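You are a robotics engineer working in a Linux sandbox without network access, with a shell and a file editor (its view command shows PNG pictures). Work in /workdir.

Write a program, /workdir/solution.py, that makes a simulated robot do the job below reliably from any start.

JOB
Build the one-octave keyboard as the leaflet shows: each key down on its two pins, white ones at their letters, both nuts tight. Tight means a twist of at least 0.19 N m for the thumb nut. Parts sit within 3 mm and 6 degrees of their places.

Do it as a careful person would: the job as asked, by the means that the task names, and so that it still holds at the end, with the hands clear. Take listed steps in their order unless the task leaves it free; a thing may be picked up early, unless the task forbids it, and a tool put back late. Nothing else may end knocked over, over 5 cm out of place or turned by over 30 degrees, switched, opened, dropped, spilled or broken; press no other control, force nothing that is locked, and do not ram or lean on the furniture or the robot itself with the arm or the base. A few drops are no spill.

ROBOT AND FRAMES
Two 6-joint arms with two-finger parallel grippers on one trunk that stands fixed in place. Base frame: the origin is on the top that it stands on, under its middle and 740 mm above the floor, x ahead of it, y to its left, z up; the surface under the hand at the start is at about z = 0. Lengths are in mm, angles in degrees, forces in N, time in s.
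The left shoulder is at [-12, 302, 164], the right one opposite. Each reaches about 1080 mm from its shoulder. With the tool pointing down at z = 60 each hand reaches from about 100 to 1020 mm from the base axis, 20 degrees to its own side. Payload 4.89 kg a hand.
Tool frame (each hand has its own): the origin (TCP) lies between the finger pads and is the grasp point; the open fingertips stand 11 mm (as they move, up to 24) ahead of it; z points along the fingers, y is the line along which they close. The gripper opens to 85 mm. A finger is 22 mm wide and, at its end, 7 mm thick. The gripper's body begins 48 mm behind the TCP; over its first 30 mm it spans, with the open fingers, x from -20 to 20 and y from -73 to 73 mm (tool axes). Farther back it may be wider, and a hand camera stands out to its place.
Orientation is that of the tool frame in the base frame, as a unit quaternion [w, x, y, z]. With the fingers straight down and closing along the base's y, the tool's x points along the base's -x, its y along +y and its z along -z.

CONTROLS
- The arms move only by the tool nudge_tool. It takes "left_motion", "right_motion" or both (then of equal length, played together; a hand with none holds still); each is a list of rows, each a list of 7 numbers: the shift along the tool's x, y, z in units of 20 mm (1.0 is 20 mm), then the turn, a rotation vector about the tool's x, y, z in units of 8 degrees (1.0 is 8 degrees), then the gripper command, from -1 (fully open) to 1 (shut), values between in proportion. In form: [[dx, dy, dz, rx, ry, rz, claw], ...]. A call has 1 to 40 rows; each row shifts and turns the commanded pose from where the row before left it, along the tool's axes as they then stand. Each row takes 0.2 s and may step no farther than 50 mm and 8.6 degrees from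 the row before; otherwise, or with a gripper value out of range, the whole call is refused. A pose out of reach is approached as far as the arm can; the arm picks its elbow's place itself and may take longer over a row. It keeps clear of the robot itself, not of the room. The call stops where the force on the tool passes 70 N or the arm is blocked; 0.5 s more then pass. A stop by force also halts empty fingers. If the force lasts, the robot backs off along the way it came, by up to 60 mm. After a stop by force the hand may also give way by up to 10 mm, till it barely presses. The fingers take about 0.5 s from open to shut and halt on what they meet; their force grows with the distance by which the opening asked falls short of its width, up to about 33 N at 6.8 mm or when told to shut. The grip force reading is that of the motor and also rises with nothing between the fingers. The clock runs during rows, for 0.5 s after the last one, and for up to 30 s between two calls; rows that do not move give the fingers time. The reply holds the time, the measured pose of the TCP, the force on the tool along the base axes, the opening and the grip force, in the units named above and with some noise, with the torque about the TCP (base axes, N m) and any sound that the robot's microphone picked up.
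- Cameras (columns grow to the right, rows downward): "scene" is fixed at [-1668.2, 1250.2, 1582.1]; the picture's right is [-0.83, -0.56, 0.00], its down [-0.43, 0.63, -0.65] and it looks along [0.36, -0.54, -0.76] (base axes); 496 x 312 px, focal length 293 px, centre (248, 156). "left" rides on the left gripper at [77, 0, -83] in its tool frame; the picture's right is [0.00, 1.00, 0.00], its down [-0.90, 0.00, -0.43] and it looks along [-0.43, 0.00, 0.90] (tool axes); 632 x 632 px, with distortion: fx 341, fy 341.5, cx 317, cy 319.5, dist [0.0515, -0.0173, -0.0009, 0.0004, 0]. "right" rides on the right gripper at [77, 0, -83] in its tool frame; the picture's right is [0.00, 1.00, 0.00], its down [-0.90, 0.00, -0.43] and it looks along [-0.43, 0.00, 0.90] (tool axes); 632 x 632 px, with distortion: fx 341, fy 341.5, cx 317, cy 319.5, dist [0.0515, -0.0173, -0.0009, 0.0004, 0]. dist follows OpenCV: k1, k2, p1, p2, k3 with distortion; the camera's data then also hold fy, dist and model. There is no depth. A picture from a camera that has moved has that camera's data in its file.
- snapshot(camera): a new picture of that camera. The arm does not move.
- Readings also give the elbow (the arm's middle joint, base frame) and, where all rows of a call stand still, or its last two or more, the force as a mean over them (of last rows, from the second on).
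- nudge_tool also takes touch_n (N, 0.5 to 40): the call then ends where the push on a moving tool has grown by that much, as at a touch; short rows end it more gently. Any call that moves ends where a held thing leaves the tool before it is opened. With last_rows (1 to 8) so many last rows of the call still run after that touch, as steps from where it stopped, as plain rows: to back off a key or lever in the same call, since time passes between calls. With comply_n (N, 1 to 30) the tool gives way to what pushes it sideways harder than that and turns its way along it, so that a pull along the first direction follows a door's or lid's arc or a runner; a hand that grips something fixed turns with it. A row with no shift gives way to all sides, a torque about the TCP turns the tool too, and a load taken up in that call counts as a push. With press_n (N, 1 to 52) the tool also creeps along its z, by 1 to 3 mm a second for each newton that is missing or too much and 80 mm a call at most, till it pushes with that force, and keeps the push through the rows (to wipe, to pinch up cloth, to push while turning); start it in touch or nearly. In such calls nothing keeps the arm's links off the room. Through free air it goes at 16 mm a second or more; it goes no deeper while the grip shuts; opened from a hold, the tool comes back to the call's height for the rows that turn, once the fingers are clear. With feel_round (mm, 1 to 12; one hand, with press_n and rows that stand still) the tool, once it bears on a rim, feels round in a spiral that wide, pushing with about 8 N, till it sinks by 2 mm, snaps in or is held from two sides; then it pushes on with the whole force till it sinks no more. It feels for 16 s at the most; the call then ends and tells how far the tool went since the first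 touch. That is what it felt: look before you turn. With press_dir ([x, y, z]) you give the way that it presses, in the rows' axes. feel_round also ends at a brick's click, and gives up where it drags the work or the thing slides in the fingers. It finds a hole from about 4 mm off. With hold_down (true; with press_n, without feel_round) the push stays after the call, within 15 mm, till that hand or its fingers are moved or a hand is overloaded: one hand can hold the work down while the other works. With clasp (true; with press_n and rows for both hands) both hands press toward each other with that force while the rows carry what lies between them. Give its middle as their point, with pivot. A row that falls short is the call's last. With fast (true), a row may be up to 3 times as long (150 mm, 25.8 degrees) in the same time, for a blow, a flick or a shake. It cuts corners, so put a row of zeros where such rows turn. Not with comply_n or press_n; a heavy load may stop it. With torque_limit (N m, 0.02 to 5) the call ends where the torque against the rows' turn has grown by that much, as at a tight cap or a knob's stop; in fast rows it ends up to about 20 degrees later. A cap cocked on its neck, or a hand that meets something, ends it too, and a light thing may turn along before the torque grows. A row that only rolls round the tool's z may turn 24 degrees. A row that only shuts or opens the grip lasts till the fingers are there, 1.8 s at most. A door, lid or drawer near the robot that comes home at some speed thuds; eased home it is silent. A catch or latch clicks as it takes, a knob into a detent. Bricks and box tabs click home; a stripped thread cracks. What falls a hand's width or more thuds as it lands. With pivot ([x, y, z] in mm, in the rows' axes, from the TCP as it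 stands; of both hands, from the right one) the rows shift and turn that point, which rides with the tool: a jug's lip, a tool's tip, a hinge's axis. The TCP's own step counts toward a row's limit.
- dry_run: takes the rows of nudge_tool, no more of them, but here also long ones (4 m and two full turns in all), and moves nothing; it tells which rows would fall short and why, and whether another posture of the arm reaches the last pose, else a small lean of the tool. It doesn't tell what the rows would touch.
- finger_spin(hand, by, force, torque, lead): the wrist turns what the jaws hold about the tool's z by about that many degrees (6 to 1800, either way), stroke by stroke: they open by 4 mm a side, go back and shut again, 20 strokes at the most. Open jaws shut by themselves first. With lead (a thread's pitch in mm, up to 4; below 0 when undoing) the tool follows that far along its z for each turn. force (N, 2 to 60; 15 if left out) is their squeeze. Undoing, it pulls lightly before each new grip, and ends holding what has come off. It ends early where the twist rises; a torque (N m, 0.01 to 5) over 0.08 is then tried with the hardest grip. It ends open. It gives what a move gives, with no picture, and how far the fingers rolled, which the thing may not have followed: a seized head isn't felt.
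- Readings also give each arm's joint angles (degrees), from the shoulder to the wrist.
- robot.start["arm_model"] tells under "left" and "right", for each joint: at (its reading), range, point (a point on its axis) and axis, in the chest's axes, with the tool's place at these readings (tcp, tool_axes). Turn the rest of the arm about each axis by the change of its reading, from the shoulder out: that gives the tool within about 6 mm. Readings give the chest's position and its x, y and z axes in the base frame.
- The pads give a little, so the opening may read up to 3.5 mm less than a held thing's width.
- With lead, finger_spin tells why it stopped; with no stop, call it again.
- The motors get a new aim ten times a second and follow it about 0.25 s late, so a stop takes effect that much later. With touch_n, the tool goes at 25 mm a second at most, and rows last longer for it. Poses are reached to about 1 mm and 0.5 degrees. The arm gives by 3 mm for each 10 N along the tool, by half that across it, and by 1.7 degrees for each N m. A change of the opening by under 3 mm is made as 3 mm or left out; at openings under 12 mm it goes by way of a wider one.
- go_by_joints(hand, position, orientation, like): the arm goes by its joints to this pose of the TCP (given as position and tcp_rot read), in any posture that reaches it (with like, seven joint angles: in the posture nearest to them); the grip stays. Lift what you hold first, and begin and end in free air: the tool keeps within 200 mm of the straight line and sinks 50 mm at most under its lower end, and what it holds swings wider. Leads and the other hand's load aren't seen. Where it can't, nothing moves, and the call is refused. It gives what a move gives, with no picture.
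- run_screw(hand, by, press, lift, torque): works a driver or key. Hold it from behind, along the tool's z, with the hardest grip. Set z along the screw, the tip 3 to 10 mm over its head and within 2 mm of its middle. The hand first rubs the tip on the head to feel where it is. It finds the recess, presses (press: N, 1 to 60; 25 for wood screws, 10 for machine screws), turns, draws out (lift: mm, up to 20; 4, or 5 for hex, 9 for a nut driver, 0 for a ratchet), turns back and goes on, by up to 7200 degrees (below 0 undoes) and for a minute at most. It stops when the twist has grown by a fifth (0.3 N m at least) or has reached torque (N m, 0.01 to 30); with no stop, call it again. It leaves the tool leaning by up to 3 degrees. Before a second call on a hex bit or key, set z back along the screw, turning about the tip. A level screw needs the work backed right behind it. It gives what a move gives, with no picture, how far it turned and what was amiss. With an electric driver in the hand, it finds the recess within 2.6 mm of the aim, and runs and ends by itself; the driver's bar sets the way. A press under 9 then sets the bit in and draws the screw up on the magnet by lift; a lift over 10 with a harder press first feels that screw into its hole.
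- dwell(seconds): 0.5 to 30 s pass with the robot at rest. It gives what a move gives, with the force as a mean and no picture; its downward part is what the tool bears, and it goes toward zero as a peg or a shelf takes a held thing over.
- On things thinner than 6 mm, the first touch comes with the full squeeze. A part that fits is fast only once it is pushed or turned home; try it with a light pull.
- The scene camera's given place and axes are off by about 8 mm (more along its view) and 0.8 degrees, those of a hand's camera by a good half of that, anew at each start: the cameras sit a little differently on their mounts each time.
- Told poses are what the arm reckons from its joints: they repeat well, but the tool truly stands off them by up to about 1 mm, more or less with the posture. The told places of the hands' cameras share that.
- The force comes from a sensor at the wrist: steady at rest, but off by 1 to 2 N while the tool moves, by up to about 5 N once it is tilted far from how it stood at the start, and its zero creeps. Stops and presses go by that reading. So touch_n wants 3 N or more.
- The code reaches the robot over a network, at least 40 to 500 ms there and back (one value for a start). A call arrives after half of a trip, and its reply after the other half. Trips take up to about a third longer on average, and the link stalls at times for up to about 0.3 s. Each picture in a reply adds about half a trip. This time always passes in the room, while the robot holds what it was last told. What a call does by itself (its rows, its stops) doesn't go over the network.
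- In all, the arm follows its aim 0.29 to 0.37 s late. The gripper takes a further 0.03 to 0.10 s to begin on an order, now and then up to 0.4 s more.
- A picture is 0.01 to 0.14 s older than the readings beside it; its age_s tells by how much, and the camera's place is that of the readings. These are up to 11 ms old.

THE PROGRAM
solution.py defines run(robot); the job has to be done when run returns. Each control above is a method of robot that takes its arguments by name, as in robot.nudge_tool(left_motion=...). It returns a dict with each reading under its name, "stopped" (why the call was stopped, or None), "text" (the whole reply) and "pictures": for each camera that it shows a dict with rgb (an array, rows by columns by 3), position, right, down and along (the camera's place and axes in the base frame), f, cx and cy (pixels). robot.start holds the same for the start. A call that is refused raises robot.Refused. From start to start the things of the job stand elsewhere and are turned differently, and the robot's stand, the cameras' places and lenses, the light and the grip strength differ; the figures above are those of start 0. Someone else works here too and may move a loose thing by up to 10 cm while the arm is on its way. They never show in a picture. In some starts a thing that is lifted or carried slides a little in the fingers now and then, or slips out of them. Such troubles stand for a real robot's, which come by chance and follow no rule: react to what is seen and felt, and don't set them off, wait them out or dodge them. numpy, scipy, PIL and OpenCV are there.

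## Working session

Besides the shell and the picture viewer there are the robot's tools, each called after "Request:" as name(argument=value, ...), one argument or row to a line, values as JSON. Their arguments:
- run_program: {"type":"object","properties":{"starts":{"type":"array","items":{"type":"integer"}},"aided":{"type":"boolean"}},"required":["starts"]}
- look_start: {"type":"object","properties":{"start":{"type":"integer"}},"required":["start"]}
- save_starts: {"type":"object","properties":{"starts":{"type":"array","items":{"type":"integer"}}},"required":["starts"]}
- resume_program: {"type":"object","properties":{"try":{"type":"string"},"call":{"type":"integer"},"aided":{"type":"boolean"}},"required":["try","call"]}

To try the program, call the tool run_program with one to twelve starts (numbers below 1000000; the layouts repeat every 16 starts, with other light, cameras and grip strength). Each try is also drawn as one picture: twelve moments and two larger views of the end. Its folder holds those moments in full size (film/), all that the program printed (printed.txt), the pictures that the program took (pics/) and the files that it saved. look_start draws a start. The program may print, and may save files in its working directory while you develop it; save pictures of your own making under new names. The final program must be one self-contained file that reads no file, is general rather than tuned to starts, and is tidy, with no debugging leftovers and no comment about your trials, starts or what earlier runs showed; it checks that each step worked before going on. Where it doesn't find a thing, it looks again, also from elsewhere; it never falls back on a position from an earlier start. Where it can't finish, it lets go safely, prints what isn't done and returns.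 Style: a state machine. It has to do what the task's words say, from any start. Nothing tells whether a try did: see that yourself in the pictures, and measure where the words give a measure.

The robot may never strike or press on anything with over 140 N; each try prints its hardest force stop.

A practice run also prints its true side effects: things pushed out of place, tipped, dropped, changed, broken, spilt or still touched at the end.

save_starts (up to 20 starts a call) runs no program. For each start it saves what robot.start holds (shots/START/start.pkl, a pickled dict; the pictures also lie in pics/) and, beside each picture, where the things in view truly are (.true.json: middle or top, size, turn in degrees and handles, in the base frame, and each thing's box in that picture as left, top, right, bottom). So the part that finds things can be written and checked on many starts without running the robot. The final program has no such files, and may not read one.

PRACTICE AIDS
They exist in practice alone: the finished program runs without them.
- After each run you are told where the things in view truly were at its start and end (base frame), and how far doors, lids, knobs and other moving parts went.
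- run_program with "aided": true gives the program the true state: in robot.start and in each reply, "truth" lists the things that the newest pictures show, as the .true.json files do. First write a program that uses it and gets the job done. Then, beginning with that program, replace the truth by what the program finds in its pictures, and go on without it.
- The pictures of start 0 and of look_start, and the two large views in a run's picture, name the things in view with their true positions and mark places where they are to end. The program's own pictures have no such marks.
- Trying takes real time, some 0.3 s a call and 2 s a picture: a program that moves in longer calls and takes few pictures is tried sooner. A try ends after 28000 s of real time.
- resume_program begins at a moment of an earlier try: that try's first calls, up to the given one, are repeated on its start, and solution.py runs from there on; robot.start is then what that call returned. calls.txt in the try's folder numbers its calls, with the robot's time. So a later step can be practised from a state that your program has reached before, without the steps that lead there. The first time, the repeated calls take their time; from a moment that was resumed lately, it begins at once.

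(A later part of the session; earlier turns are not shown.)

```bash
cd /workdir && ls -la . src dev runs && wc -l src/*.py && cat src/a_base.py src/b_shapes.py
```

```text
.:
total 96
drwxr-xr-x 10 agent agent  4096 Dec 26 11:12 .
drwxr-xr-x 22 root  root   4096 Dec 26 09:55 ..
drwxr-xr-x  2 agent agent  4096 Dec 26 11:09 dev
drwxr-xr-x  2 agent agent  4096 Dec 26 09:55 pics
drwxr-xr-x 24 agent agent  4096 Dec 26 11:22 runs
drwxr-xr-x 18 agent agent  4096 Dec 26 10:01 shots
-rw-r--r--  1 agent agent 53970 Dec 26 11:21 solution.py
drwxr-xr-x  2 agent agent  4096 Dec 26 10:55 src
drwxr-xr-x  2 agent agent  4096 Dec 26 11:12 src_v1
drwxr-xr-x  3 agent agent  4096 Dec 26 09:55 start0
drwxr-xr-x  2 agent agent  4096 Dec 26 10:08 v

dev:
total 156
drwxr-xr-x  2 agent agent 4096 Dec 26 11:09 .
drwxr-xr-x 10 agent agent 4096 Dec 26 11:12 ..
-rw-r--r--  1 agent agent  846 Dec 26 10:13 ba1.pkl
-rw-r--r--  1 agent agent 2873 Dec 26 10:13 ba1.py
-rw-r--r--  1 agent agent 2436 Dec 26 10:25 base.py
-rw-r--r--  1 agent agent  113 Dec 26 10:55 build.sh
-rw-r--r--  1 agent agent  440 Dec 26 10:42 cal0.pk
-rw-r--r--  1 agent agent  440 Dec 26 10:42 cal1.pk
-rw-r--r--  1 agent agent  440 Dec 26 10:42 cal2.pk
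-rw-r--r--  1 agent agent  440 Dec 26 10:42 cal3.pk
-rw-r--r--  1 agent agent  440 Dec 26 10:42 cal5.pk
-rw-r--r--  1 agent agent  440 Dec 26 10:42 cal6.pk
-rw-r--r--  1 agent agent  440 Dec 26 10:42 cal7.pk
-rw-r--r--  1 agent agent  356 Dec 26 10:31 cal8.pkl
-rw-r--r--  1 agent agent  440 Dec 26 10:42 cal9.pk
-rw-r--r--  1 agent agent 1394 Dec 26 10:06 e1.py
-rw-r--r--  1 agent agent 1053 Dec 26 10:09 e2.py
-rw-r--r--  1 agent agent 1062 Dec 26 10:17 e3.py
-rw-r--r--  1 agent agent 2444 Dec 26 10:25 e4.py
-rw-r--r--  1 agent agent 1680 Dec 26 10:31 e5.py
-rw-r--r--  1 agent agent 3253 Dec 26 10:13 geo.py
-rw-r--r--  1 agent agent 2029 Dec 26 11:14 hook.py
-rw-r--r--  1 agent agent 1211 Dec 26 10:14 m1.py
-rw-r--r--  1 agent agent 1721 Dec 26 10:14 m2.py
-rw-r--r--  1 agent agent 2274 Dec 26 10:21 m3.py
-rw-r--r--  1 agent agent 3428 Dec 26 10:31 m4.py
-rw-r--r--  1 agent agent 2436 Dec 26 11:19 rt.py
-rw-r--r--  1 agent agent  739 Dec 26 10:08 show.py
-rw-r--r--  1 agent agent 1238 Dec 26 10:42 t1.py
-rw-r--r--  1 agent agent 1238 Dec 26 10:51 t2.py
-rw-r--r--  1 agent agent  940 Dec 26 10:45 t3.py
-rw-r--r--  1 agent agent  654 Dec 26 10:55 t4.py
-rw-r--r--  1 agent agent  402 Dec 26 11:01 t5.py
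-rw-r--r--  1 agent agent  278 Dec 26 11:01 t6.py
-rw-r--r--  1 agent agent  497 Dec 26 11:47 t7.py
-rw-r--r--  1 agent agent  605 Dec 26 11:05 t8.py
-rw-r--r--  1 agent agent 1292 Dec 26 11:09 t9.py
-rw-r--r--  1 agent agent 1128 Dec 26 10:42 vt.py
-rw-r--r--  1 agent agent 1262 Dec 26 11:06 x1.py

runs:
total 96
drwxr-xr-x 24 agent agent 4096 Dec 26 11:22 .
drwxr-xr-x 10 agent agent 4096 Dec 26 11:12 ..
drwxr-xr-x  3 agent agent 4096 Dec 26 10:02 002_start1
drwxr-xr-x  4 agent agent 4096 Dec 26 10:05 003_start4
drwxr-xr-x  4 agent agent 4096 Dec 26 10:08 004_start4
drwxr-xr-x  4 agent agent 4096 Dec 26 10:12 005_start4
drwxr-xr-x  4 agent agent 4096 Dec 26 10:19 006_start0
drwxr-xr-x  4 agent agent 4096 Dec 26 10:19 006_start1
drwxr-xr-x  4 agent agent 4096 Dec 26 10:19 006_start2
drwxr-xr-x  4 agent agent 4096 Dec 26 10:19 006_start3
drwxr-xr-x  4 agent agent 4096 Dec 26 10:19 006_start5
drwxr-xr-x  4 agent agent 4096 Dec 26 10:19 006_start6
drwxr-xr-x  4 agent agent 4096 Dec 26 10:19 006_start7
drwxr-xr-x  4 agent agent 4096 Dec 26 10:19 006_start9
drwxr-xr-x  4 agent agent 4096 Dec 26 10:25 007_start3
drwxr-xr-x  4 agent agent 4096 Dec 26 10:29 008_start3
drwxr-xr-x  4 agent agent 4096 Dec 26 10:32 009_start6
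drwxr-xr-x  4 agent agent 4096 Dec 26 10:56 010_start3
drwxr-xr-x  4 agent agent 4096 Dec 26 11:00 011_start3
drwxr-xr-x  4 agent agent 4096 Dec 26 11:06 012_start3
drwxr-xr-x  4 agent agent 4096 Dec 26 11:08 013_start3
drwxr-xr-x  4 agent agent 4096 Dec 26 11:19 014_start3
drwxr-xr-x  4 agent agent 4096 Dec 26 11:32 015_start0
drwxr-xr-x  4 agent agent 4096 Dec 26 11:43 015_start3

src:
total 64
drwxr-xr-x  2 agent agent  4096 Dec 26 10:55 .
drwxr-xr-x 10 agent agent  4096 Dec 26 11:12 ..
-rw-r--r--  1 agent agent  1585 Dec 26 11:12 a_base.py
-rw-r--r--  1 agent agent  7072 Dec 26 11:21 b_shapes.py
-rw-r--r--  1 agent agent 15538 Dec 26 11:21 c_vision.py
-rw-r--r--  1 agent agent 12107 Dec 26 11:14 d_arm.py
-rw-r--r--  1 agent agent 15639 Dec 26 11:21 e_job.py
   55 src/a_base.py
  158 src/b_shapes.py
  283 src/c_vision.py
  257 src/d_arm.py
  347 src/e_job.py
 1100 total
"""Builds the one-octave keyboard in the leaflet's order.

Lengths are in mm, angles in degrees, poses are 4 x 4 matrices in the base frame.
Parts are found by fitting the edges of their shapes to the hand cameras' pictures.
"""
import itertools
from functools import lru_cache

import cv2
import numpy as np
from scipy.ndimage import median_filter
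from scipy.spatial.transform import Rotation

# ---------------------------------------------------------------- poses

inv = np.linalg.inv
norm = np.linalg.norm


def pose(x=0.0, y=0.0, z=0.0, yaw=0.0, pitch=0.0, roll=0.0):
    (cy, cp, cr), (sy, sp, sr) = (f(np.radians([yaw, pitch, roll])) for f in (np.cos, np.sin))
    return np.array([[cy * cp, cy * sp * sr - sy * cr, cy * sp * cr + sy * sr, x],
                     [sy * cp, sy * sp * sr + cy * cr, sy * sp * cr - cy * sr, y],
                     [-sp, cp * sr, cp * cr, z],
                     [0.0, 0.0, 0.0, 1.0]])


def from_step(step):
    """The pose for six numbers: a shift and a rotation vector."""
    result = pose(*step[:3])
    result[:3, :3] = cv2.Rodrigues(np.radians(np.asarray(step[3:], float)))[0]
    return result


def to_step(matrix):
    return np.r_[matrix[:3, 3], Rotation.from_matrix(matrix[:3, :3]).as_rotvec(degrees=True)]


def apply(matrix, points):
    return np.asarray(points) @ matrix[:3, :3].T + matrix[:3, 3]


def wrap(angle):
    return (angle + 180.0) % 360.0 - 180.0


def yaw_of(matrix):
    return np.degrees(np.arctan2(-matrix[0, 1], matrix[1, 1]))


def apart(a, b):
    return norm(a[:3, 3] - b[:3, 3])


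DOWN = pose(pitch=180.0)

# ---------------------------------------------------------------- shapes
# A shape's x runs along its length (a key's toward its tail), its origin lies on its underside.
# An edge's tone weighs the logarithms of red, green and blue so that its inside comes out higher.

ANY, PALE, WHITER = (0, 0, 0), (0, 0, 1), (-1, 0, 1)
GREEN, RED, HOLE = (-1, 1, 0), (1, -1, 0), (-1, 0, 0)


def line(start, end, z, tone, foot=None, flare=0.0):
    """Edge points, inside on the left. With a foot: the outline of a wall from z down to there."""
    start, end = np.array(start, float), np.array(end, float)
    length = norm(end - start)
    count = max(4, int(length / 5))
    dx, dy = (end - start) / length
    return [(*(start + (end - start) * (i + 1) / (count + 1)), z, dy, -dx, z if foot is None else foot, flare, *tone)
            for i in range(count)]


def ring(x, y, z, radius, tone, foot=None):
    angles = np.linspace(0, 2 * np.pi, max(12, int(2 * radius)), endpoint=False)
    return [(x + radius * c, y + radius * s, z, c, s, z if foot is None else foot, 0.0, *tone)
            for c, s in zip(np.cos(angles), np.sin(angles))]


def sides(x0, x1, y0, y1, *look):
    return [line((x0, y0), (x1, y0), *look), line((x1, y1), (x0, y1), *look)]


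def ends(x0, x1, y0, y1, *look):
    return [line((x0, y1), (x0, y0), *look), line((x1, y0), (x1, y1), *look)]


def outline(*args):
    return sides(*args) + ends(*args)


class Shape:
    """Boxes (x0, x1, y0, y1, z0, z1) that fill a thing, its edges in groups, and its dark spots."""

    def __init__(self, boxes, groups, spots, width=0.0, play=9):
        self.boxes, self.spots = np.array(boxes, float), np.array(spots, float)
        self.width, self.opening = width, round(width + play)     # between the fingers, shut on it and open around it
        rows = np.vstack(groups)
        self.points, self.tone = rows[:, :3], rows[:, 7:]
        self.outward = np.c_[rows[:, 3:5], np.zeros(len(rows))]
        self.feet = np.c_[rows[:, :2] + rows[:, 3:5] * rows[:, 6:7], rows[:, 5]]
        self.group = np.repeat(np.arange(len(groups)), [len(g) for g in groups])
        self.straight = [i for i, group in enumerate(groups) if group[0][3:5] == group[-1][3:5]]
        low, high = self.boxes[:, ::2].min(0), self.boxes[:, 1::2].max(0)
        self.middle = (low + high) / 2
        self.hull = np.array([(x, y, z) for x0, x1, y0, y1, z0, z1 in self.boxes
                              for x in np.linspace(x0, x1, 2 + int((x1 - x0) / 25))
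                              for y in (y0, y1) for z in (z0, z1)])


NOTES = "CDEFGAB"
HEAD_Y = {note: (3 - i) * 23.5 for i, note in enumerate(NOTES)}
TAIL_Y = dict(zip(NOTES, (75.2, 47.0, 18.8, 5.04, -21.82, -48.68, -75.54)))
SHARP_Y = (61.1, 32.9, -8.39, -35.25, -62.11)
DISC_HUE = dict(zip(NOTES, (0, 27, 52, 140, 215, 275, 330)))
DISC_X, WHITE_PIN_X, SHARP_PIN_X, STUD_X, STUD_Y, PEG_X = -118.0, -110.0, -68.0, 30.0, 100.0, 105.0
BOARD_Z, KEY_Z, PIN_Z, POST_Z, STUD_Z, PEG_Z, RAIL_Z = 16.0, 30.0, 56.0, 52.0, 77.0, 36.0, 66.0


def key_tail(half):
    return sides(0, 125, -half, half, 16, PALE) + [line((125, -half), (125, half), 16, PALE), ring(0, 0, 16, 2.35, HOLE)]


def white_key(note):
    half = 6.45 if note in "CDE" else 6.1
    right, left = (HEAD_Y[note] - TAIL_Y[note] + side * 11.15 for side in (-1, 1))
    return Shape(
        [(-137, -85, right, left, 0, 18), (-85, -10, -half, half, 0, 18), (-10, 125, -half, half, 0, 16)],
        sides(-137, -85, right, left, 18, PALE) + sides(-85, -10, -half, half, 18, PALE) + key_tail(half)
        + [line((-10, -half), (-10, half), 18, WHITER), line((-137, left), (-137, right), 18, PALE)],
        [(0, 0, 16)], 2 * half)


def sharp_key():
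    return Shape([(-83, 125, -5.85, 5.85, 0, 16), (-79, -11, -4.5, 4.5, 16, 29)],
                 sides(-79, -11, -4.5, 4.5, 29, ANY, 16, 1.3) + ends(-78.7, -10.7, -4.3, 4.3, 29, ANY) + key_tail(5.85),
                 [(0, 0, 16)], 11.7)


def any_key():
    """A key of which only the tail has been seen."""
    return Shape([(-83, 125, -6.1, 6.1, 0, 16)], key_tail(6.1), [(0, 0, 16)])


def felt_rail():
    return Shape(
        [(-106, 106, -9, 9, 0, 11), (-86, 86, -9, 9, 11, 14)],
        outline(-86, 86, -8.85, 8.85, 13.5, GREEN) + ends(-106, 106, -9, 9, 11, PALE)
        + [ring(x, 0, 11, 3.6, HOLE) for x in (-96, 96)],
        [(96, 0, 11)], 18.0)


def stop_rail():
    return Shape(
        [(-114, 114, -11, 11, 0, 14)],
        outline(-114, 114, -11, 11, 14, RED, 0) + [ring(x, 0, 14, 3.65, HOLE) for x in (-100, 100)],
        [(100, 0, 14)], 22.0)


def thumb_nut():
    rim = ring(0, 0, 13, 12.7, ANY)
    return Shape([(-13, 13, -13, 13, 0, 13)],
                 [rim[i:i + 7] for i in range(0, len(rim), 7)] + [ring(0, 0, 13, 3.1, HOLE)],
                 [(0, 0, 13)], 25.1, 13)


def key_frame():
    pins = [(WHITE_PIN_X, y) for y in HEAD_Y.values()] + [(SHARP_PIN_X, y) for y in SHARP_Y]
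    boxes = [(-164.3, 134, -117.3, 117.3, 0, BOARD_Z), (-2.6, 2.6, -87.6, 87.6, BOARD_Z, KEY_Z),
             (-1.8, 1.8, -78, 78, KEY_Z, PIN_Z)] + [(x - 1.8, x + 1.8, y - 1.8, y + 1.8, 20, 38) for x, y in pins]
    groups = outline(*boxes[0][:4], BOARD_Z, ANY, 0) + outline(*boxes[1][:4], KEY_Z, PALE, BOARD_Z)
    groups += [ring(-151, y, BOARD_Z, 8, ANY) for y in HEAD_Y.values()]
    groups += [ring(x, y, 19.6, 6.05, GREEN, BOARD_Z) for x, y in pins]
    for side in (-1, 1):
        post = (14.1, 45.9, *sorted((88.3 * side, 114 * side)))
        groups += outline(*post, POST_Z, ANY)
        boxes += [(*post, BOARD_Z, POST_Z),
                  (STUD_X - 3, STUD_X + 3, STUD_Y * side - 3, STUD_Y * side + 3, POST_Z, STUD_Z),
                  (PEG_X - 3, PEG_X + 3, 96 * side - 3, 96 * side + 3, BOARD_Z, PEG_Z)]
    return Shape(boxes, groups, [(*pins[i], 20) for i in (1, 5, 9)])


SHAPES = {**{note: white_key(note) for note in NOTES}, "key": any_key(), "sharp": sharp_key(),
          "felt rail": felt_rail(), "stop rail": stop_rail(), "nut": thumb_nut(), "frame": key_frame()}


class Thing:
    def __init__(self, kind, place, held=False):
        self.kind, self.pose, self.held = kind, place, held

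    @property
    def shape(self):
        return SHAPES[self.kind]

    @property
    def middle(self):
        return apply(self.pose, self.shape.middle)


def fingertip(opening):
    """How far the fingertips stand ahead of the TCP."""
    return np.sqrt(57.5 ** 2 - (opening / 2 - 5.5) ** 2) - 33.0


@lru_cache(maxsize=None)
def finger_slices(opening):
    """Cross sections of the finger on the tool's +y side, four corners each, from its tip up."""
    half, tip = opening / 2, fingertip(opening)
    slices = [(tip, 11, half, half + 7.5), (tip - 18, 11, half, half + 9), (tip - 37, 12, half, half + 17),
              (tip - 42, 19, half + 1, half + 22), (tip - 51, 20, half + 2, half + 32),
              (-48, 12, 10, max(52, half + 32)), (-48.1, 11, 0, max(52, half + 32)), (-66, 30, 0, max(63, half + 32))]
    return np.array([[(x, y, z) for x in (-wide, wide) for y in (inner, outer)] for z, wide, inner, outer in slices])
```

```bash
cd /workdir && cat src/c_vision.py
```

```text
# ---------------------------------------------------------------- vision

# How freely a fit may shift and turn a thing.
ON_TABLE = (30, 30, 0.01, 0.01, 0.01, 10)
IN_HAND = (2, 1.5, 0.01, 0.01, 0.01, 0.3)


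def sample(image, pixels):
    flat = np.asarray(pixels, np.float32).reshape(-1, pixels.shape[-2], 2)
    values = cv2.remap(image, flat, None, cv2.INTER_LINEAR, borderMode=cv2.BORDER_REPLICATE)
    return values.reshape(pixels.shape[:-1] + image.shape[2:])


class View:
    """A hand camera's picture, freed of distortion. The mount corrects the camera's told place."""

    def __init__(self, picture, tool, opening, mount):
        self.lens = np.array([[picture["f"], 0, picture["cx"]],
                              [0, picture.get("fy", picture["f"]), picture["cy"]], [0, 0, 1.0]])
        raw = np.asarray(picture["rgb"], np.float32)
        size = raw.shape[1::-1]
        maps = cv2.initUndistortRectifyMap(self.lens, np.array(picture.get("dist", [0] * 5), float), None,
                                           self.lens, size, cv2.CV_32FC1)
        self.rgb = cv2.GaussianBlur(cv2.remap(raw, *maps, cv2.INTER_CUBIC), (0, 0), 0.6).clip(0, 255)
        self.log = np.log(self.rgb + 10)
        self.told = pose(*picture["position"])
        self.told[:3, :3] = Rotation.from_matrix(np.c_[picture["right"], picture["down"], picture["along"]]).as_matrix()
        self.tool, self.mount = tool, mount
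        covered = cv2.remap(np.zeros(raw.shape[:2], np.uint8), *maps, cv2.INTER_NEAREST, borderValue=1)
        slices = finger_slices(round(opening))
        for side, pair in itertools.product((1, -1), zip(slices, slices[1:])):
            pixels = self.project(apply(tool, np.vstack(pair) * (1, side, 1)))
            cv2.fillConvexPoly(covered, cv2.convexHull(pixels.round().astype(np.int32)), 1)
        self.free = 1.0 - cv2.dilate(covered, np.ones((7, 7))).astype(np.float32)
        self.free[[0, -1]] = self.free[:, [0, -1]] = 0

    @property
    def camera(self):
        return self.told @ self.mount

    def project(self, points):
        local = apply(inv(self.camera), points)
        return local[..., :2] / np.maximum(local[..., 2:], 1.0) * self.lens.diagonal()[:2] + self.lens[:2, 2]

    def on_level(self, pixels, z):
        """The points at height z that these pixels show."""
        camera = self.camera
        rays = np.c_[pixels, np.ones(len(pixels))] @ (camera[:3, :3] @ inv(self.lens)).T
        return camera[:3, 3] + rays * ((z - camera[2, 3]) / np.minimum(rays[:, 2], -0.05))[:, None]

    def shows(self, points, things=()):
        """Which points are in the picture, with neither the fingers nor these things before them."""
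        seen = sample(self.free, self.project(points)) > 0.99
        for thing in things:
            to_thing = inv(thing.pose)
            eye = apply(to_thing, self.camera[:3, 3])
            rays = apply(to_thing, points) - eye + 1e-9
            cuts = (thing.shape.boxes.reshape(-1, 3, 2) - eye[:, None]) / rays[:, None, :, None]
            enter, leave = cuts.min(3).max(2), cuts.max(3).min(2)
            seen &= ~((enter < leave) & (enter < 1 - 2.0 / norm(rays, axis=1, keepdims=True))).any(1)
        return seen


class Match:
    """Where a picture has edges within reach (pixels) of those of a thing."""

    def __init__(self, view, thing, others, reach):
        shape, self.view = thing.shape, view
        eye = apply(inv(thing.pose), view.camera[:3, 3])
        top, foot = (((p - eye) * shape.outward).sum(1) / (eye[2] - p[:, 2]) for p in (shape.points, shape.feet))
        points = np.where((foot > top)[:, None], shape.feet, shape.points)
        seen = view.shows(apply(thing.pose, points + 0.8 * shape.outward), [thing, *others])
        self.points, self.group, self.share = points[seen], shape.group[seen], seen.mean()
        if not seen.any():
            self.found, self.offset = np.zeros(0, bool), np.zeros(0)
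            return
        outward, tone = shape.outward[seen], shape.tone[seen]
        if thing.held:     # what lies behind a held part may be paler than it
            tone = tone * (tone != PALE).any(1, keepdims=True)
        pixels = view.project(apply(thing.pose, self.points))
        along = view.project(apply(thing.pose, self.points + 0.1 * np.cross((0, 0, 1), outward))) - pixels
        along /= norm(along, axis=1, keepdims=True)
        self.normal = np.c_[-along[:, 1], along[:, 0]]
        steps = np.arange(-reach - 2, reach + 2.01, 0.5)
        across = pixels[:, None] + self.normal[:, None] * steps[:, None]
        colours = sum(sample(view.rgb, across + k * along[:, None]) for k in (-0.8, 0, 0.8)) / 3
        inner, outer, steps = colours[:, :-4], colours[:, 4:], steps[2:-2]
        change = np.log((inner + 10) / (outer + 10))
        signed = (change * tone[:, None]).sum(2)
        right_way = np.where(tone.any(1)[:, None], signed, norm(change, axis=2) / 2) > 0.04
        strength = norm(inner - outer, axis=2) * right_way * (sample(view.free, across[:, 2:-2]) > 0.5)
        best = np.argmax(strength * np.exp(-0.7 * (steps / reach) ** 2), axis=1)
        peak = strength[np.arange(len(best)), best]
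        weight = (strength - 0.6 * peak[:, None]).clip(0) * (abs(steps - steps[best, None]) <= 1.5)
        self.offset = (weight * steps).sum(1) / np.maximum(weight.sum(1), 1e-6)
        self.pixels = pixels + self.normal * self.offset[:, None]
        self.found = peak > 6

    def equations(self, place):
        """The misfits in pixels, and how they change with a step of the thing and of the mount."""
        view, points, normal = self.view, self.points[self.found], self.normal[self.found]
        relative = inv(view.camera) @ place
        local = apply(relative, points)
        misfit = ((view.project(apply(place, points)) - self.pixels[self.found]) * normal).sum(1)
        slope = normal * view.lens.diagonal()[:2] / local[:, 2:]
        slope = np.c_[slope, -(slope * local[:, :2]).sum(1) / local[:, 2]]
        turned = slope @ relative[:3, :3]
        return misfit, np.c_[turned, np.radians(np.cross(points, turned)), -slope, -np.radians(np.cross(local, slope))]


def fit(views, thing, others=(), freedom=ON_TABLE, reaches=(6, 4, 2.5, 2), calibrate=False):
    """Moves a thing onto its edges in the views; with calibrate, their camera's mount as well."""
    start, mount = thing.pose, views[0].mount
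    prior = np.r_[freedom, (8, 8, 10, 1, 1, 1) if calibrate else np.full(6, 1e-4)] ** -2.0
    for reach in reaches:
        matches = [m for m in (Match(view, thing, others, reach) for view in views) if m.found.any()]
        for _ in range(4 if matches else 0):
            misfit, slopes = (np.concatenate(part) for part in zip(*(m.equations(thing.pose) for m in matches)))
            weighted = slopes.T / (1 + (misfit / max(0.5, reach / 3)) ** 2) ** 2
            moved = np.r_[to_step(inv(start) @ thing.pose), to_step(mount) * calibrate]
            step = -np.linalg.solve(weighted @ slopes + np.diag(prior), weighted @ misfit + prior * moved)
            thing.pose = thing.pose @ from_step(step[:6])
            if calibrate:
                mount[:] = mount @ from_step(step[6:])
    return support(views, thing, others)


def support(views, thing, others=()):
    """How well a thing's edges show where it is thought to be (0 to 1), and the share of them in view."""
    matches = [Match(view, thing, others, 2.5) for view in views]
    group = np.concatenate([m.group for m in matches])
    hit = np.concatenate([m.found & (abs(m.offset) < 1.3) for m in matches])
    count = np.bincount(group, minlength=1)
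    if count.max() < 3:
        return 0.0, 0.0
    rates = np.bincount(group, hit)[count >= 3] / count[count >= 3]
    return (rates.mean() + hit.mean()) / 2, max(m.share for m in matches)


def is_steady(view, part):
    """Whether the straight edges of a held part all show where they are thought to be."""
    match = Match(view, part, (), 3)
    near = match.found & (abs(match.offset) < 2.8)
    rates = [near[match.group == group].mean() for group in part.shape.straight if (match.group == group).sum() >= 3]
    log("  steady", np.array(rates), np.array([np.median(match.offset[match.group == group]) for group in part.shape.straight if (match.group == group).sum() >= 3]))
    return min(rates, default=1.0) >= 0.5


def table_edge(view, side, known, things):
    """How far the table's wood is seen to go on to one side, from a distance that is known."""
    distances = np.arange(known - 40, known + 500, 2.0)
    points = np.array([[(view.camera[0, 3] + x, side * y, 0) for x in range(-60, 161, 10)] for y in distances])
    seen = view.shows(points.reshape(-1, 3), things).reshape(points.shape[:2])
    count = np.argmin(np.r_[seen.sum(1) >= 6, False])
    if count < 30:
        return known
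    warmth = sample(view.log, view.project(points[:count])) @ (1, 0, -1)
    warmth = median_filter([np.median(row[shown]) for row, shown in zip(warmth, seen)], 21, mode="nearest")
    warmth = np.maximum.accumulate(warmth[::-1])[::-1]
    steps = np.flatnonzero(warmth[:-8] - warmth[8:] > 0.2)
    return max(known, distances[steps[0]] + 14 if len(steps) else distances[count - 1] - 20)


def dark_spots(view, radius, count):
    """Pixels of round dark spots of about this radius (mm), the plainest first."""
    sigma = max(1.0, 0.75 * radius * view.lens[0, 0] / (view.camera[2, 3] - 15))
    smooth = cv2.GaussianBlur(view.log, (0, 0), sigma)
    xx, yy, xy = (cv2.Sobel(smooth, cv2.CV_32F, *order) / 4 for order in ((2, 0), (0, 2), (1, 1)))
    depth = ((xx + yy) / 2 - np.hypot((xx - yy) / 2, xy)).max(2) * sigma ** 2 * view.free
    rows, columns = np.nonzero((depth > 0.025) & (depth == cv2.dilate(depth, np.ones((7, 7)))))
    return np.c_[columns, rows][np.argsort(-depth[rows, columns])[:count]].astype(float)


def guesses(view, kind, pixels, least):
    """Poses of a kind of thing that put one of its dark spots at a pixel and match the picture, best first."""
    shape = SHAPES[kind]
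    keep = np.flatnonzero(shape.tone.any(1) & (shape.tone != HOLE).any(1))
    keep = keep[::1 + len(keep) // 70]
    probes = np.vstack([shape.points[keep] + s * 3 * shape.outward[keep] for s in (-1, 1)])
    yaws = np.arange(0, 360, 1.5)
    result = []
    for spot in shape.spots:
        turned = np.array([apply(pose(yaw=yaw), probes - spot) for yaw in yaws])
        for point in view.on_level(pixels, spot[2]):
            where = view.project(turned + point)
            colour, free = sample(view.log, where), sample(view.free, where)
            change = ((colour[:, :len(keep)] - colour[:, len(keep):]) * shape.tone[keep]).sum(2)
            seen = free[:, :len(keep)] * free[:, len(keep):]
            score = ((change / 0.15).clip(-1, 1) * seen).sum(1) / np.maximum(seen.sum(1), 0.6 * len(keep))
            for turn in (0, 180):
                best = np.argmax(score * (abs(wrap(yaws - yaws[score.argmax()] - turn)) < 5))
                if score[best] > least:
                    result.append((score[best], pose(*point, yaws[best]) @ pose(*-spot)))
    return [place for _, place in sorted(result, key=lambda pair: -pair[0])]


def colours(view, place, rows):
    """The logarithms of the colours at these points of a thing; not numbers where they are hidden."""
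    points = apply(place, np.array(rows)[:, :3])
    seen = view.shows(points)
    return sample(view.log, view.project(points))[seen] if seen.mean() > 0.25 else np.full((1, 3), np.nan)


def looks_like_nut(view, place):
    top, around = (colours(view, place, ring(0, 0, 13, radius, ANY)) for radius in (8, 19))
    return top[:, 0].std() < 0.12 and norm(np.median(top, 0) - np.median(around, 0)) > 0.1


def kind_of_key(view, place):
    """The note of the key whose tail has this pose, "sharp", "key" if that can't be seen, None if it is no key."""
    tail, neck, cap = (np.median(colours(view, place, line((x0, 0), (x1, 0), z, ANY)), 0)
                       for x0, x1, z in ((5, 120, 16), (-60, -15, 18), (-60, -15, 27)))
    if cap[0] < tail[0] - 1.0 and neck[0] < tail[0] - 1.0:
        return "sharp"
    if min(neck @ (1, 0, -1), cap @ (1, 0, -1)) > tail @ (1, 0, -1) - 0.05 and cap[0] > tail[0] - 0.5:
        return None
    if not view.shows(apply(place, [(x, y, 18) for x in (-126, -95) for y in (-12, 12)])).all():
        return "key"
    costs = {}
    for note in NOTES:
        disc, ivory = (np.exp(colours(view, place, ring(x, HEAD_Y[note] - TAIL_Y[note], 18, radius, ANY)))
                       for x, radius in ((DISC_X, 6), (DISC_X + 20, 5)))
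        hue, saturation, _ = cv2.cvtColor(np.float32([[disc.mean(0) / np.median(ivory, 0)]]), cv2.COLOR_RGB2HSV)[0, 0]
        match = Match(view, Thing(note, place), (), 2.5)
        head = (match.found & (abs(match.offset) < 1.5))[match.group < 2]
        if len(head) > 5 and np.log(np.median(ivory, 0)) @ (1, 0, -1) < tail @ (1, 0, -1) - 0.05 and saturation > 0.08:
            costs[note] = abs(wrap(hue - DISC_HUE[note])) / 25 + 2.5 * (1 - head.mean())
    if costs and min(costs.values()) < 2.0:
        return min(costs, key=costs.get)
    return "sharp" if support([view], Thing("sharp", place))[0] > 0.75 and cap[0] < tail[0] else "key"


def find_frame(view):
    """The key frame as one picture shows it, and how well."""
    best, best_quality = None, 0.0
    for place in guesses(view, "frame", dark_spots(view, 5, 25), 0.4)[:14]:
        frame = Thing("frame", place)
        quality, share = fit([view], frame, freedom=(30, 30, 8, 1, 1, 10), reaches=(10, 6, 4, 2.5, 2))
        if share > 0.55 and quality > best_quality:
            best, best_quality = Thing("frame", pose(*frame.pose[:2, 3], 0, yaw_of(frame.pose))), quality
    return best, best_quality


def overlap(a, b):
    """Whether two things claim the same place."""
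    middles = (a.shape.boxes[:, ::2] + a.shape.boxes[:, 1::2]) / 2
    return (box_gaps(b, apply(a.pose, middles)) < 1).any()


def box_gaps(thing, points):
    """The distances of points from a thing, below zero inside it."""
    boxes, local = thing.shape.boxes, apply(inv(thing.pose), points)[:, None]
    beyond = np.maximum(boxes[:, ::2] - local, local - boxes[:, 1::2])
    return (norm(beyond.clip(0), axis=2) + beyond.max(2).clip(max=0)).min(1)


def find_parts(view, others):
    """The parts that lie upright on the table."""
    pixels = dark_spots(view, 2.8, 60)
    found = []
    for kind in ("key", "felt rail", "stop rail", "nut"):
        if kind == "nut":
            places = [pose(*point[:2]) for point in view.on_level(pixels, 13)]
            places = [place for place in places if looks_like_nut(view, place)]
        else:
            places = guesses(view, kind, pixels, 0.55)
        for place in places[:24]:
            part = Thing(kind, place)
            if fit([view], part, others, reaches=(4, 2.5))[0] < 0.6:
                continue
            if kind == "key":
                part.kind = kind_of_key(view, part.pose)
            if part.kind is None or (kind == "nut" and not looks_like_nut(view, part.pose)):
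                continue
            quality, share = fit([view], part, others, reaches=(2.5, 2))
            if quality > (0.85 if kind == "nut" else 0.7) and share > 0.45:
                found.append((quality + 0.2 * share - 0.2 * (part.kind == "key"), part))
    parts = []
    for _, part in sorted(found, key=lambda pair: -pair[0]):
        if not any(overlap(part, other) or overlap(other, part) for other in [*parts, *others]):
            parts.append(part)
    return parts
```

```bash
cd /workdir && cat src/d_arm.py
```

```text
# ---------------------------------------------------------------- arms

CARRY_Z = 105.0      # hands and loads travel with their lowest point this high, over the studs and nuts
LOOK_OPENING = 30.0
HAND_BODY = np.array([(x, y, z) for x, wide, z in ((100, 30, -62), (100, 30, -115), (-68, 30, -62), (-68, 30, -115),
                                                   (0, 63, -110)) for y in (-wide, wide)])


class Trouble(Exception):
    """A step did not work as meant."""


@lru_cache(maxsize=None)
def hand_points(opening):
    slices = finger_slices(opening)
    finger = np.vstack([a + (b - a) * t for a, b in zip(slices, slices[1:]) for t in (0, 0.33, 0.67)] + [slices[-1]])
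    finger = np.vstack([finger, finger[finger[:, 0] > 0] * (0, 1, 1)])
    return np.vstack([finger, finger * (1, -1, 1), HAND_BODY])


def raised(place, by):
    return pose(z=by) @ place


class Arm:
    def __init__(self, rig, name):
        self.rig, self.name = rig, name
        self.side = 1 if name == "left" else -1
        self.base = np.add(rig.readings["arm_model"][name]["point"][0], rig.readings["chest position"])
        self.mount = np.eye(4)
        self.opening = min(self.width, 85.0)
        self.aim = self.tool     # the commanded pose, as far as it is known
        self.load = None     # the held thing, with its pose in the tool frame

    @property
    def tool(self):
        w, x, y, z = self.rig.readings[self.name + "_tcp_rot"]
        result = pose(*self.rig.readings[self.name + "_position"])
        result[:3, :3] = Rotation.from_quat([x, y, z, w]).as_matrix()
        return result

    @property
    def width(self):
        return self.rig.readings[self.name + "_gripper_width"]

    def posture(self, tool):
        """The links as balls (x, y, z, radius) and the wrist's turn for a tool pose; None if out of reach."""
        wrist = apply(tool, (0, 0, -242))
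        out = (wrist - self.base)[:2]
        if norm(out) < 160:
            return None
        heading = np.arctan2(out[1], out[0]) + self.side * np.arcsin(134 / norm(out))
        radial, up = np.array([np.cos(heading), np.sin(heading), 0]), np.array([0, 0, 1.0])
        inward = self.side * np.array([radial[1], -radial[0], 0])
        ahead = self.side * np.cross(inward, tool[:3, 2])
        ahead /= norm(ahead)
        forearm_end = wrist - 100 * ahead - 127 * inward
        reach = np.array([radial, up]) @ (forearm_end - self.base)
        span = norm(reach)
        if not 150 < span < 800:
            return None
        rise = np.arctan2(reach[1], reach[0]) + np.arccos((425 ** 2 + span ** 2 - 392 ** 2) / (2 * 425 * span))
        elbow = self.base + 425 * (np.cos(rise) * radial + np.sin(rise) * up)
        shoulder = self.base + 138 * inward
        links = [(self.base - 130 * up, self.base, 75, 3), (self.base, shoulder, 62, 3),
                 (shoulder, elbow + 138 * inward, 58, 7), (elbow + 7 * inward, elbow, 88, 1),
                 (elbow, forearm_end, 50, 6), (forearm_end, forearm_end, 69, 1), (forearm_end, wrist, 45, 3),
                 (wrist, apply(tool, (0, 0, -110)), 50, 3)]
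        balls = np.array([(*(a + (b - a) * i / max(count - 1, 1)), radius) for a, b, radius, count in links
                          for i in range(count)])
        roll = np.degrees(np.arctan2(np.cross(ahead, tool[:3, 0]) @ tool[:3, 2], -ahead @ tool[:3, 0]))
        return balls, np.degrees(heading), roll

    def points(self, tool, load=None):
        """Points on the hand and its load."""
        local = hand_points(round(load.shape.width if load else self.opening))
        return apply(tool, np.vstack([local, apply(load.pose, load.shape.hull)]) if load else local)

    def lifted(self, tool, load=None):
        """This pose, raised as far as needed for travel."""
        return raised(tool, max(0.0, CARRY_Z - self.points(tool, load)[:, 2].min()))

    @property
    def claw(self):
        return float(np.clip(1 - self.opening / 42.5, -1, 1))

    def row(self, here, there):
        return [*map(float, to_step(inv(here) @ there) / (20, 20, 20, 8, 8, 8)), self.claw]

    def rows(self, path, step):
        """Rows of nudge_tool through the poses of a path; None in it stands for a short halt."""
        rows, here = [], self.aim
        for goal in path:
            if goal is None:
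                rows += [self.row(here, here)] * 2
                continue
            whole = to_step(inv(here) @ goal)
            count = int(max(norm(whole[:3]) / step, norm(whole[3:]) / 8.4)) + 1
            poses = [here @ from_step(whole * i / count) for i in range(count + 1)]
            rows += [self.row(*pair) for pair in zip(poses, poses[1:])]
            here = goal
        return rows

    def move(self, *path, step=48.0, **options):
        """Follows a path. Returns False if a touch that was asked for ended it."""
        rows = self.rows(path, step)
        for first in range(0, len(rows), 40):
            stopped = self.rig.call("nudge_tool", **{self.name + "_motion": rows[first:first + 40]}, **options)["stopped"]
            if stopped:
                log("stopped:", stopped)
                self.aim = self.tool
                if "touch_n" in options and self.holds() == bool(self.load):
                    return False
                raise Trouble(f"the {self.name} arm was stopped: {stopped}")
        goal = [goal for goal in path if goal is not None][-1]
        miss = to_step(inv(goal) @ self.tool)
        short = norm(miss[:3]) > 6 or norm(miss[3:]) > 3
        self.aim = goal @ from_step(miss * (1 if short else 0.5))
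        if short:
            raise Trouble(f"the {self.name} arm fell short")
        return True

    def settle(self, goal):
        """Comes down onto a pose as closely as the joints allow."""
        for _ in range(3):
            self.move(raised(goal, 5), goal)
            miss = to_step(inv(goal) @ self.tool)
            log("  miss", miss)
            if norm(miss[:2]) < 0.55 and norm(miss[3:]) < 0.3:
                return

    def set_opening(self, opening):
        self.opening = opening
        self.rig.call("nudge_tool", **{self.name + "_motion": [self.row(self.aim, self.aim)]})

    def holds(self):
        return self.load is not None and -4 < self.width - self.load.shape.width < 2

    def let_go(self):
        load, self.load = self.load, None
        self.set_opening(load.shape.opening)

    def can_follow(self, path):
        """Asks the robot whether it reaches all of a path."""
        poses = [goal for goal in path if goal is not None]
        poses = [self.aim] + poses[::-1][::1 + len(poses) // 40][::-1]
        try:
            reply = self.rig.robot.dry_run(**{self.name + "_motion": [self.row(*pair) for pair in zip(poses, poses[1:])]})
        except self.rig.robot.Refused as refusal:
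            log("dry refused", refusal)
            return False
        log("dry", len(poses), reply["text"][:300])
        return "short" not in reply["text"]

    def look(self):
        picture = self.rig.robot.snapshot(camera=self.name)["pictures"][self.name]
        return View(picture, self.tool, self.width, self.mount)


class Rig:
    """The robot with its newest readings, and what keeps its arms clear of the room."""

    MAST = np.array([(-60, 0, z, 65) for z in range(0, 800, 80)] + [(0, 0, 20, 55)], float)

    def __init__(self, robot):
        self.robot, self.readings = robot, robot.start
        self.arms = [Arm(self, "right"), Arm(self, "left")]
        # How far the table is known to reach to each side; a wall may stand just beyond.
        self.edge = {arm.side: max(abs(arm.base[1]) + 160, *(arm.side * balls[:, 1] + balls[:, 3] + 10))
                     for arm in self.arms for balls in [arm.posture(arm.tool)[0][6:]]}

    def call(self, control, **arguments):
        self.readings = getattr(self.robot, control)(**arguments)
        return self.readings

    def other(self, arm):
        return self.arms[arm is self.arms[0]]

    @staticmethod
    def parking(arm):
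        return pose(arm.base[0] + 355, arm.base[1] + 6 * arm.side, 500) @ DOWN

    def gaps(self, arm, tool, load=None, idle=None):
        """Two clearances of a tool pose: from walls and the arm's limits, and from the robot and the leaflet."""
        posture = arm.posture(tool)
        if posture is None:
            return -100.0, -100.0
        balls, _, roll = posture
        points = arm.points(tool, load)
        body = np.vstack([balls[6:], np.c_[points, np.zeros(len(points))]])
        walls = min((edge + 16 - side * body[:, 1] - body[:, 3]).min() for side, edge in self.edge.items())
        other = self.other(arm)
        near = np.vstack([self.MAST, balls[:10], other.posture(self.parking(other) if idle is None else idle)[0]])
        robot = (norm(points[:, None] - near[:, :3], axis=2) - near[:, 3]).min()
        leaflet = np.maximum(0.79 * (500 + 0.78 * points[:, 2] - points[:, 0]), points[:, 2] - 270).min()
        return min(walls, 3 * (174 - abs(roll)), leaflet + 50), min(robot, leaflet)

    def strain(self, arm, tool, load=None, idle=None):
        """Zero for a pose that is well clear, over 1000 for one that must not be taken."""
        hard, soft = self.gaps(arm, tool, load, idle)
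        return 1000 * max(0, 6 - hard) + max(0, 25 - hard) + 0.05 * max(0, 20 - soft) ** 2

    def route(self, arm, start, goal, load=None, idle=None):
        """The easiest way between two poses at travel height, and its strain."""
        postures = [arm.posture(end) for end in (start, goal)]
        if None in postures:
            return [goal], np.inf
        yaw = yaw_of(start)
        turn = sum(postures[1][1:]) - sum(postures[0][1:])
        turn += wrap(yaw_of(goal) - yaw - turn)
        lean, last_lean = (pose(yaw=-yaw_of(end)) @ pose(*-end[:3, 3]) @ end for end in (start, goal))
        tilt = to_step(inv(lean) @ last_lean)

        def through(*corners):
            path, strain = [], 0.0
            for a, b in zip(corners, corners[1:]):
                count = int(max(norm(b[:3] - a[:3]) / 45, abs(b[3] - a[3]) * (abs(turn) + norm(tilt)) / 8)) + 1
                for x, y, z, share in np.linspace(a, b, count + 1)[1:]:
                    path.append(pose(x, y, z, yaw + share * turn) @ lean @ from_step(share * tilt))
                    strain += self.strain(arm, path[-1], load, idle) + 1
                    if strain > best[1]:
                        return best
                path.append(None)
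            return path[:-1], strain

        first, last = np.r_[start[:3, 3], 0], np.r_[goal[:3, 3], 1]
        best = None, np.inf
        best = through(first, last)
        if best[1] > len(best[0]) + 10:
            for x, y, (a, b) in itertools.product((340, 410, 270, 480), np.linspace(first[1], last[1], 3),
                                                  ((0, 1), (0, 0), (1, 1), (0.5, 0.5))):
                via = x, y, (first[2] + last[2]) / 2
                best = through(first, np.r_[via, a], *([np.r_[via, b]] if a != b else []), last)
        return best

    def way(self, arm, here, goal, load=None, idle=None):
        """The path of an arm between two poses: up to travel height, across, and down."""
        start, over = (arm.lifted(end, load) for end in (here, goal))
        path, strain = self.route(arm, start, over, load, idle)
        if strain > 1000 + 3 * self.strain(arm, start, load, idle):
            raise Trouble(f"the {arm.name} arm has no free way")
        up = [start, None] if apart(start, here) > 3 else []
        return up + path + ([None, goal] if apart(over, goal) > 0.1 else [])

    def park(self, arm):
        spot = self.parking(arm)
        if apart(arm.tool, spot) > 10:
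            here = arm.lifted(arm.tool, arm.load)
            high = raised(here, max(0.0, 330 - here[2, 3])) if here[0, 3] > 480 else here
            if apart(high, arm.tool) > 3:
                arm.move(high)
            arm.move(*self.way(arm, arm.aim, spot, arm.load, self.other(arm).tool))

    def travel(self, arm, goal):
        self.park(self.other(arm))
        arm.move(*self.way(arm, arm.aim, goal, arm.load))
```

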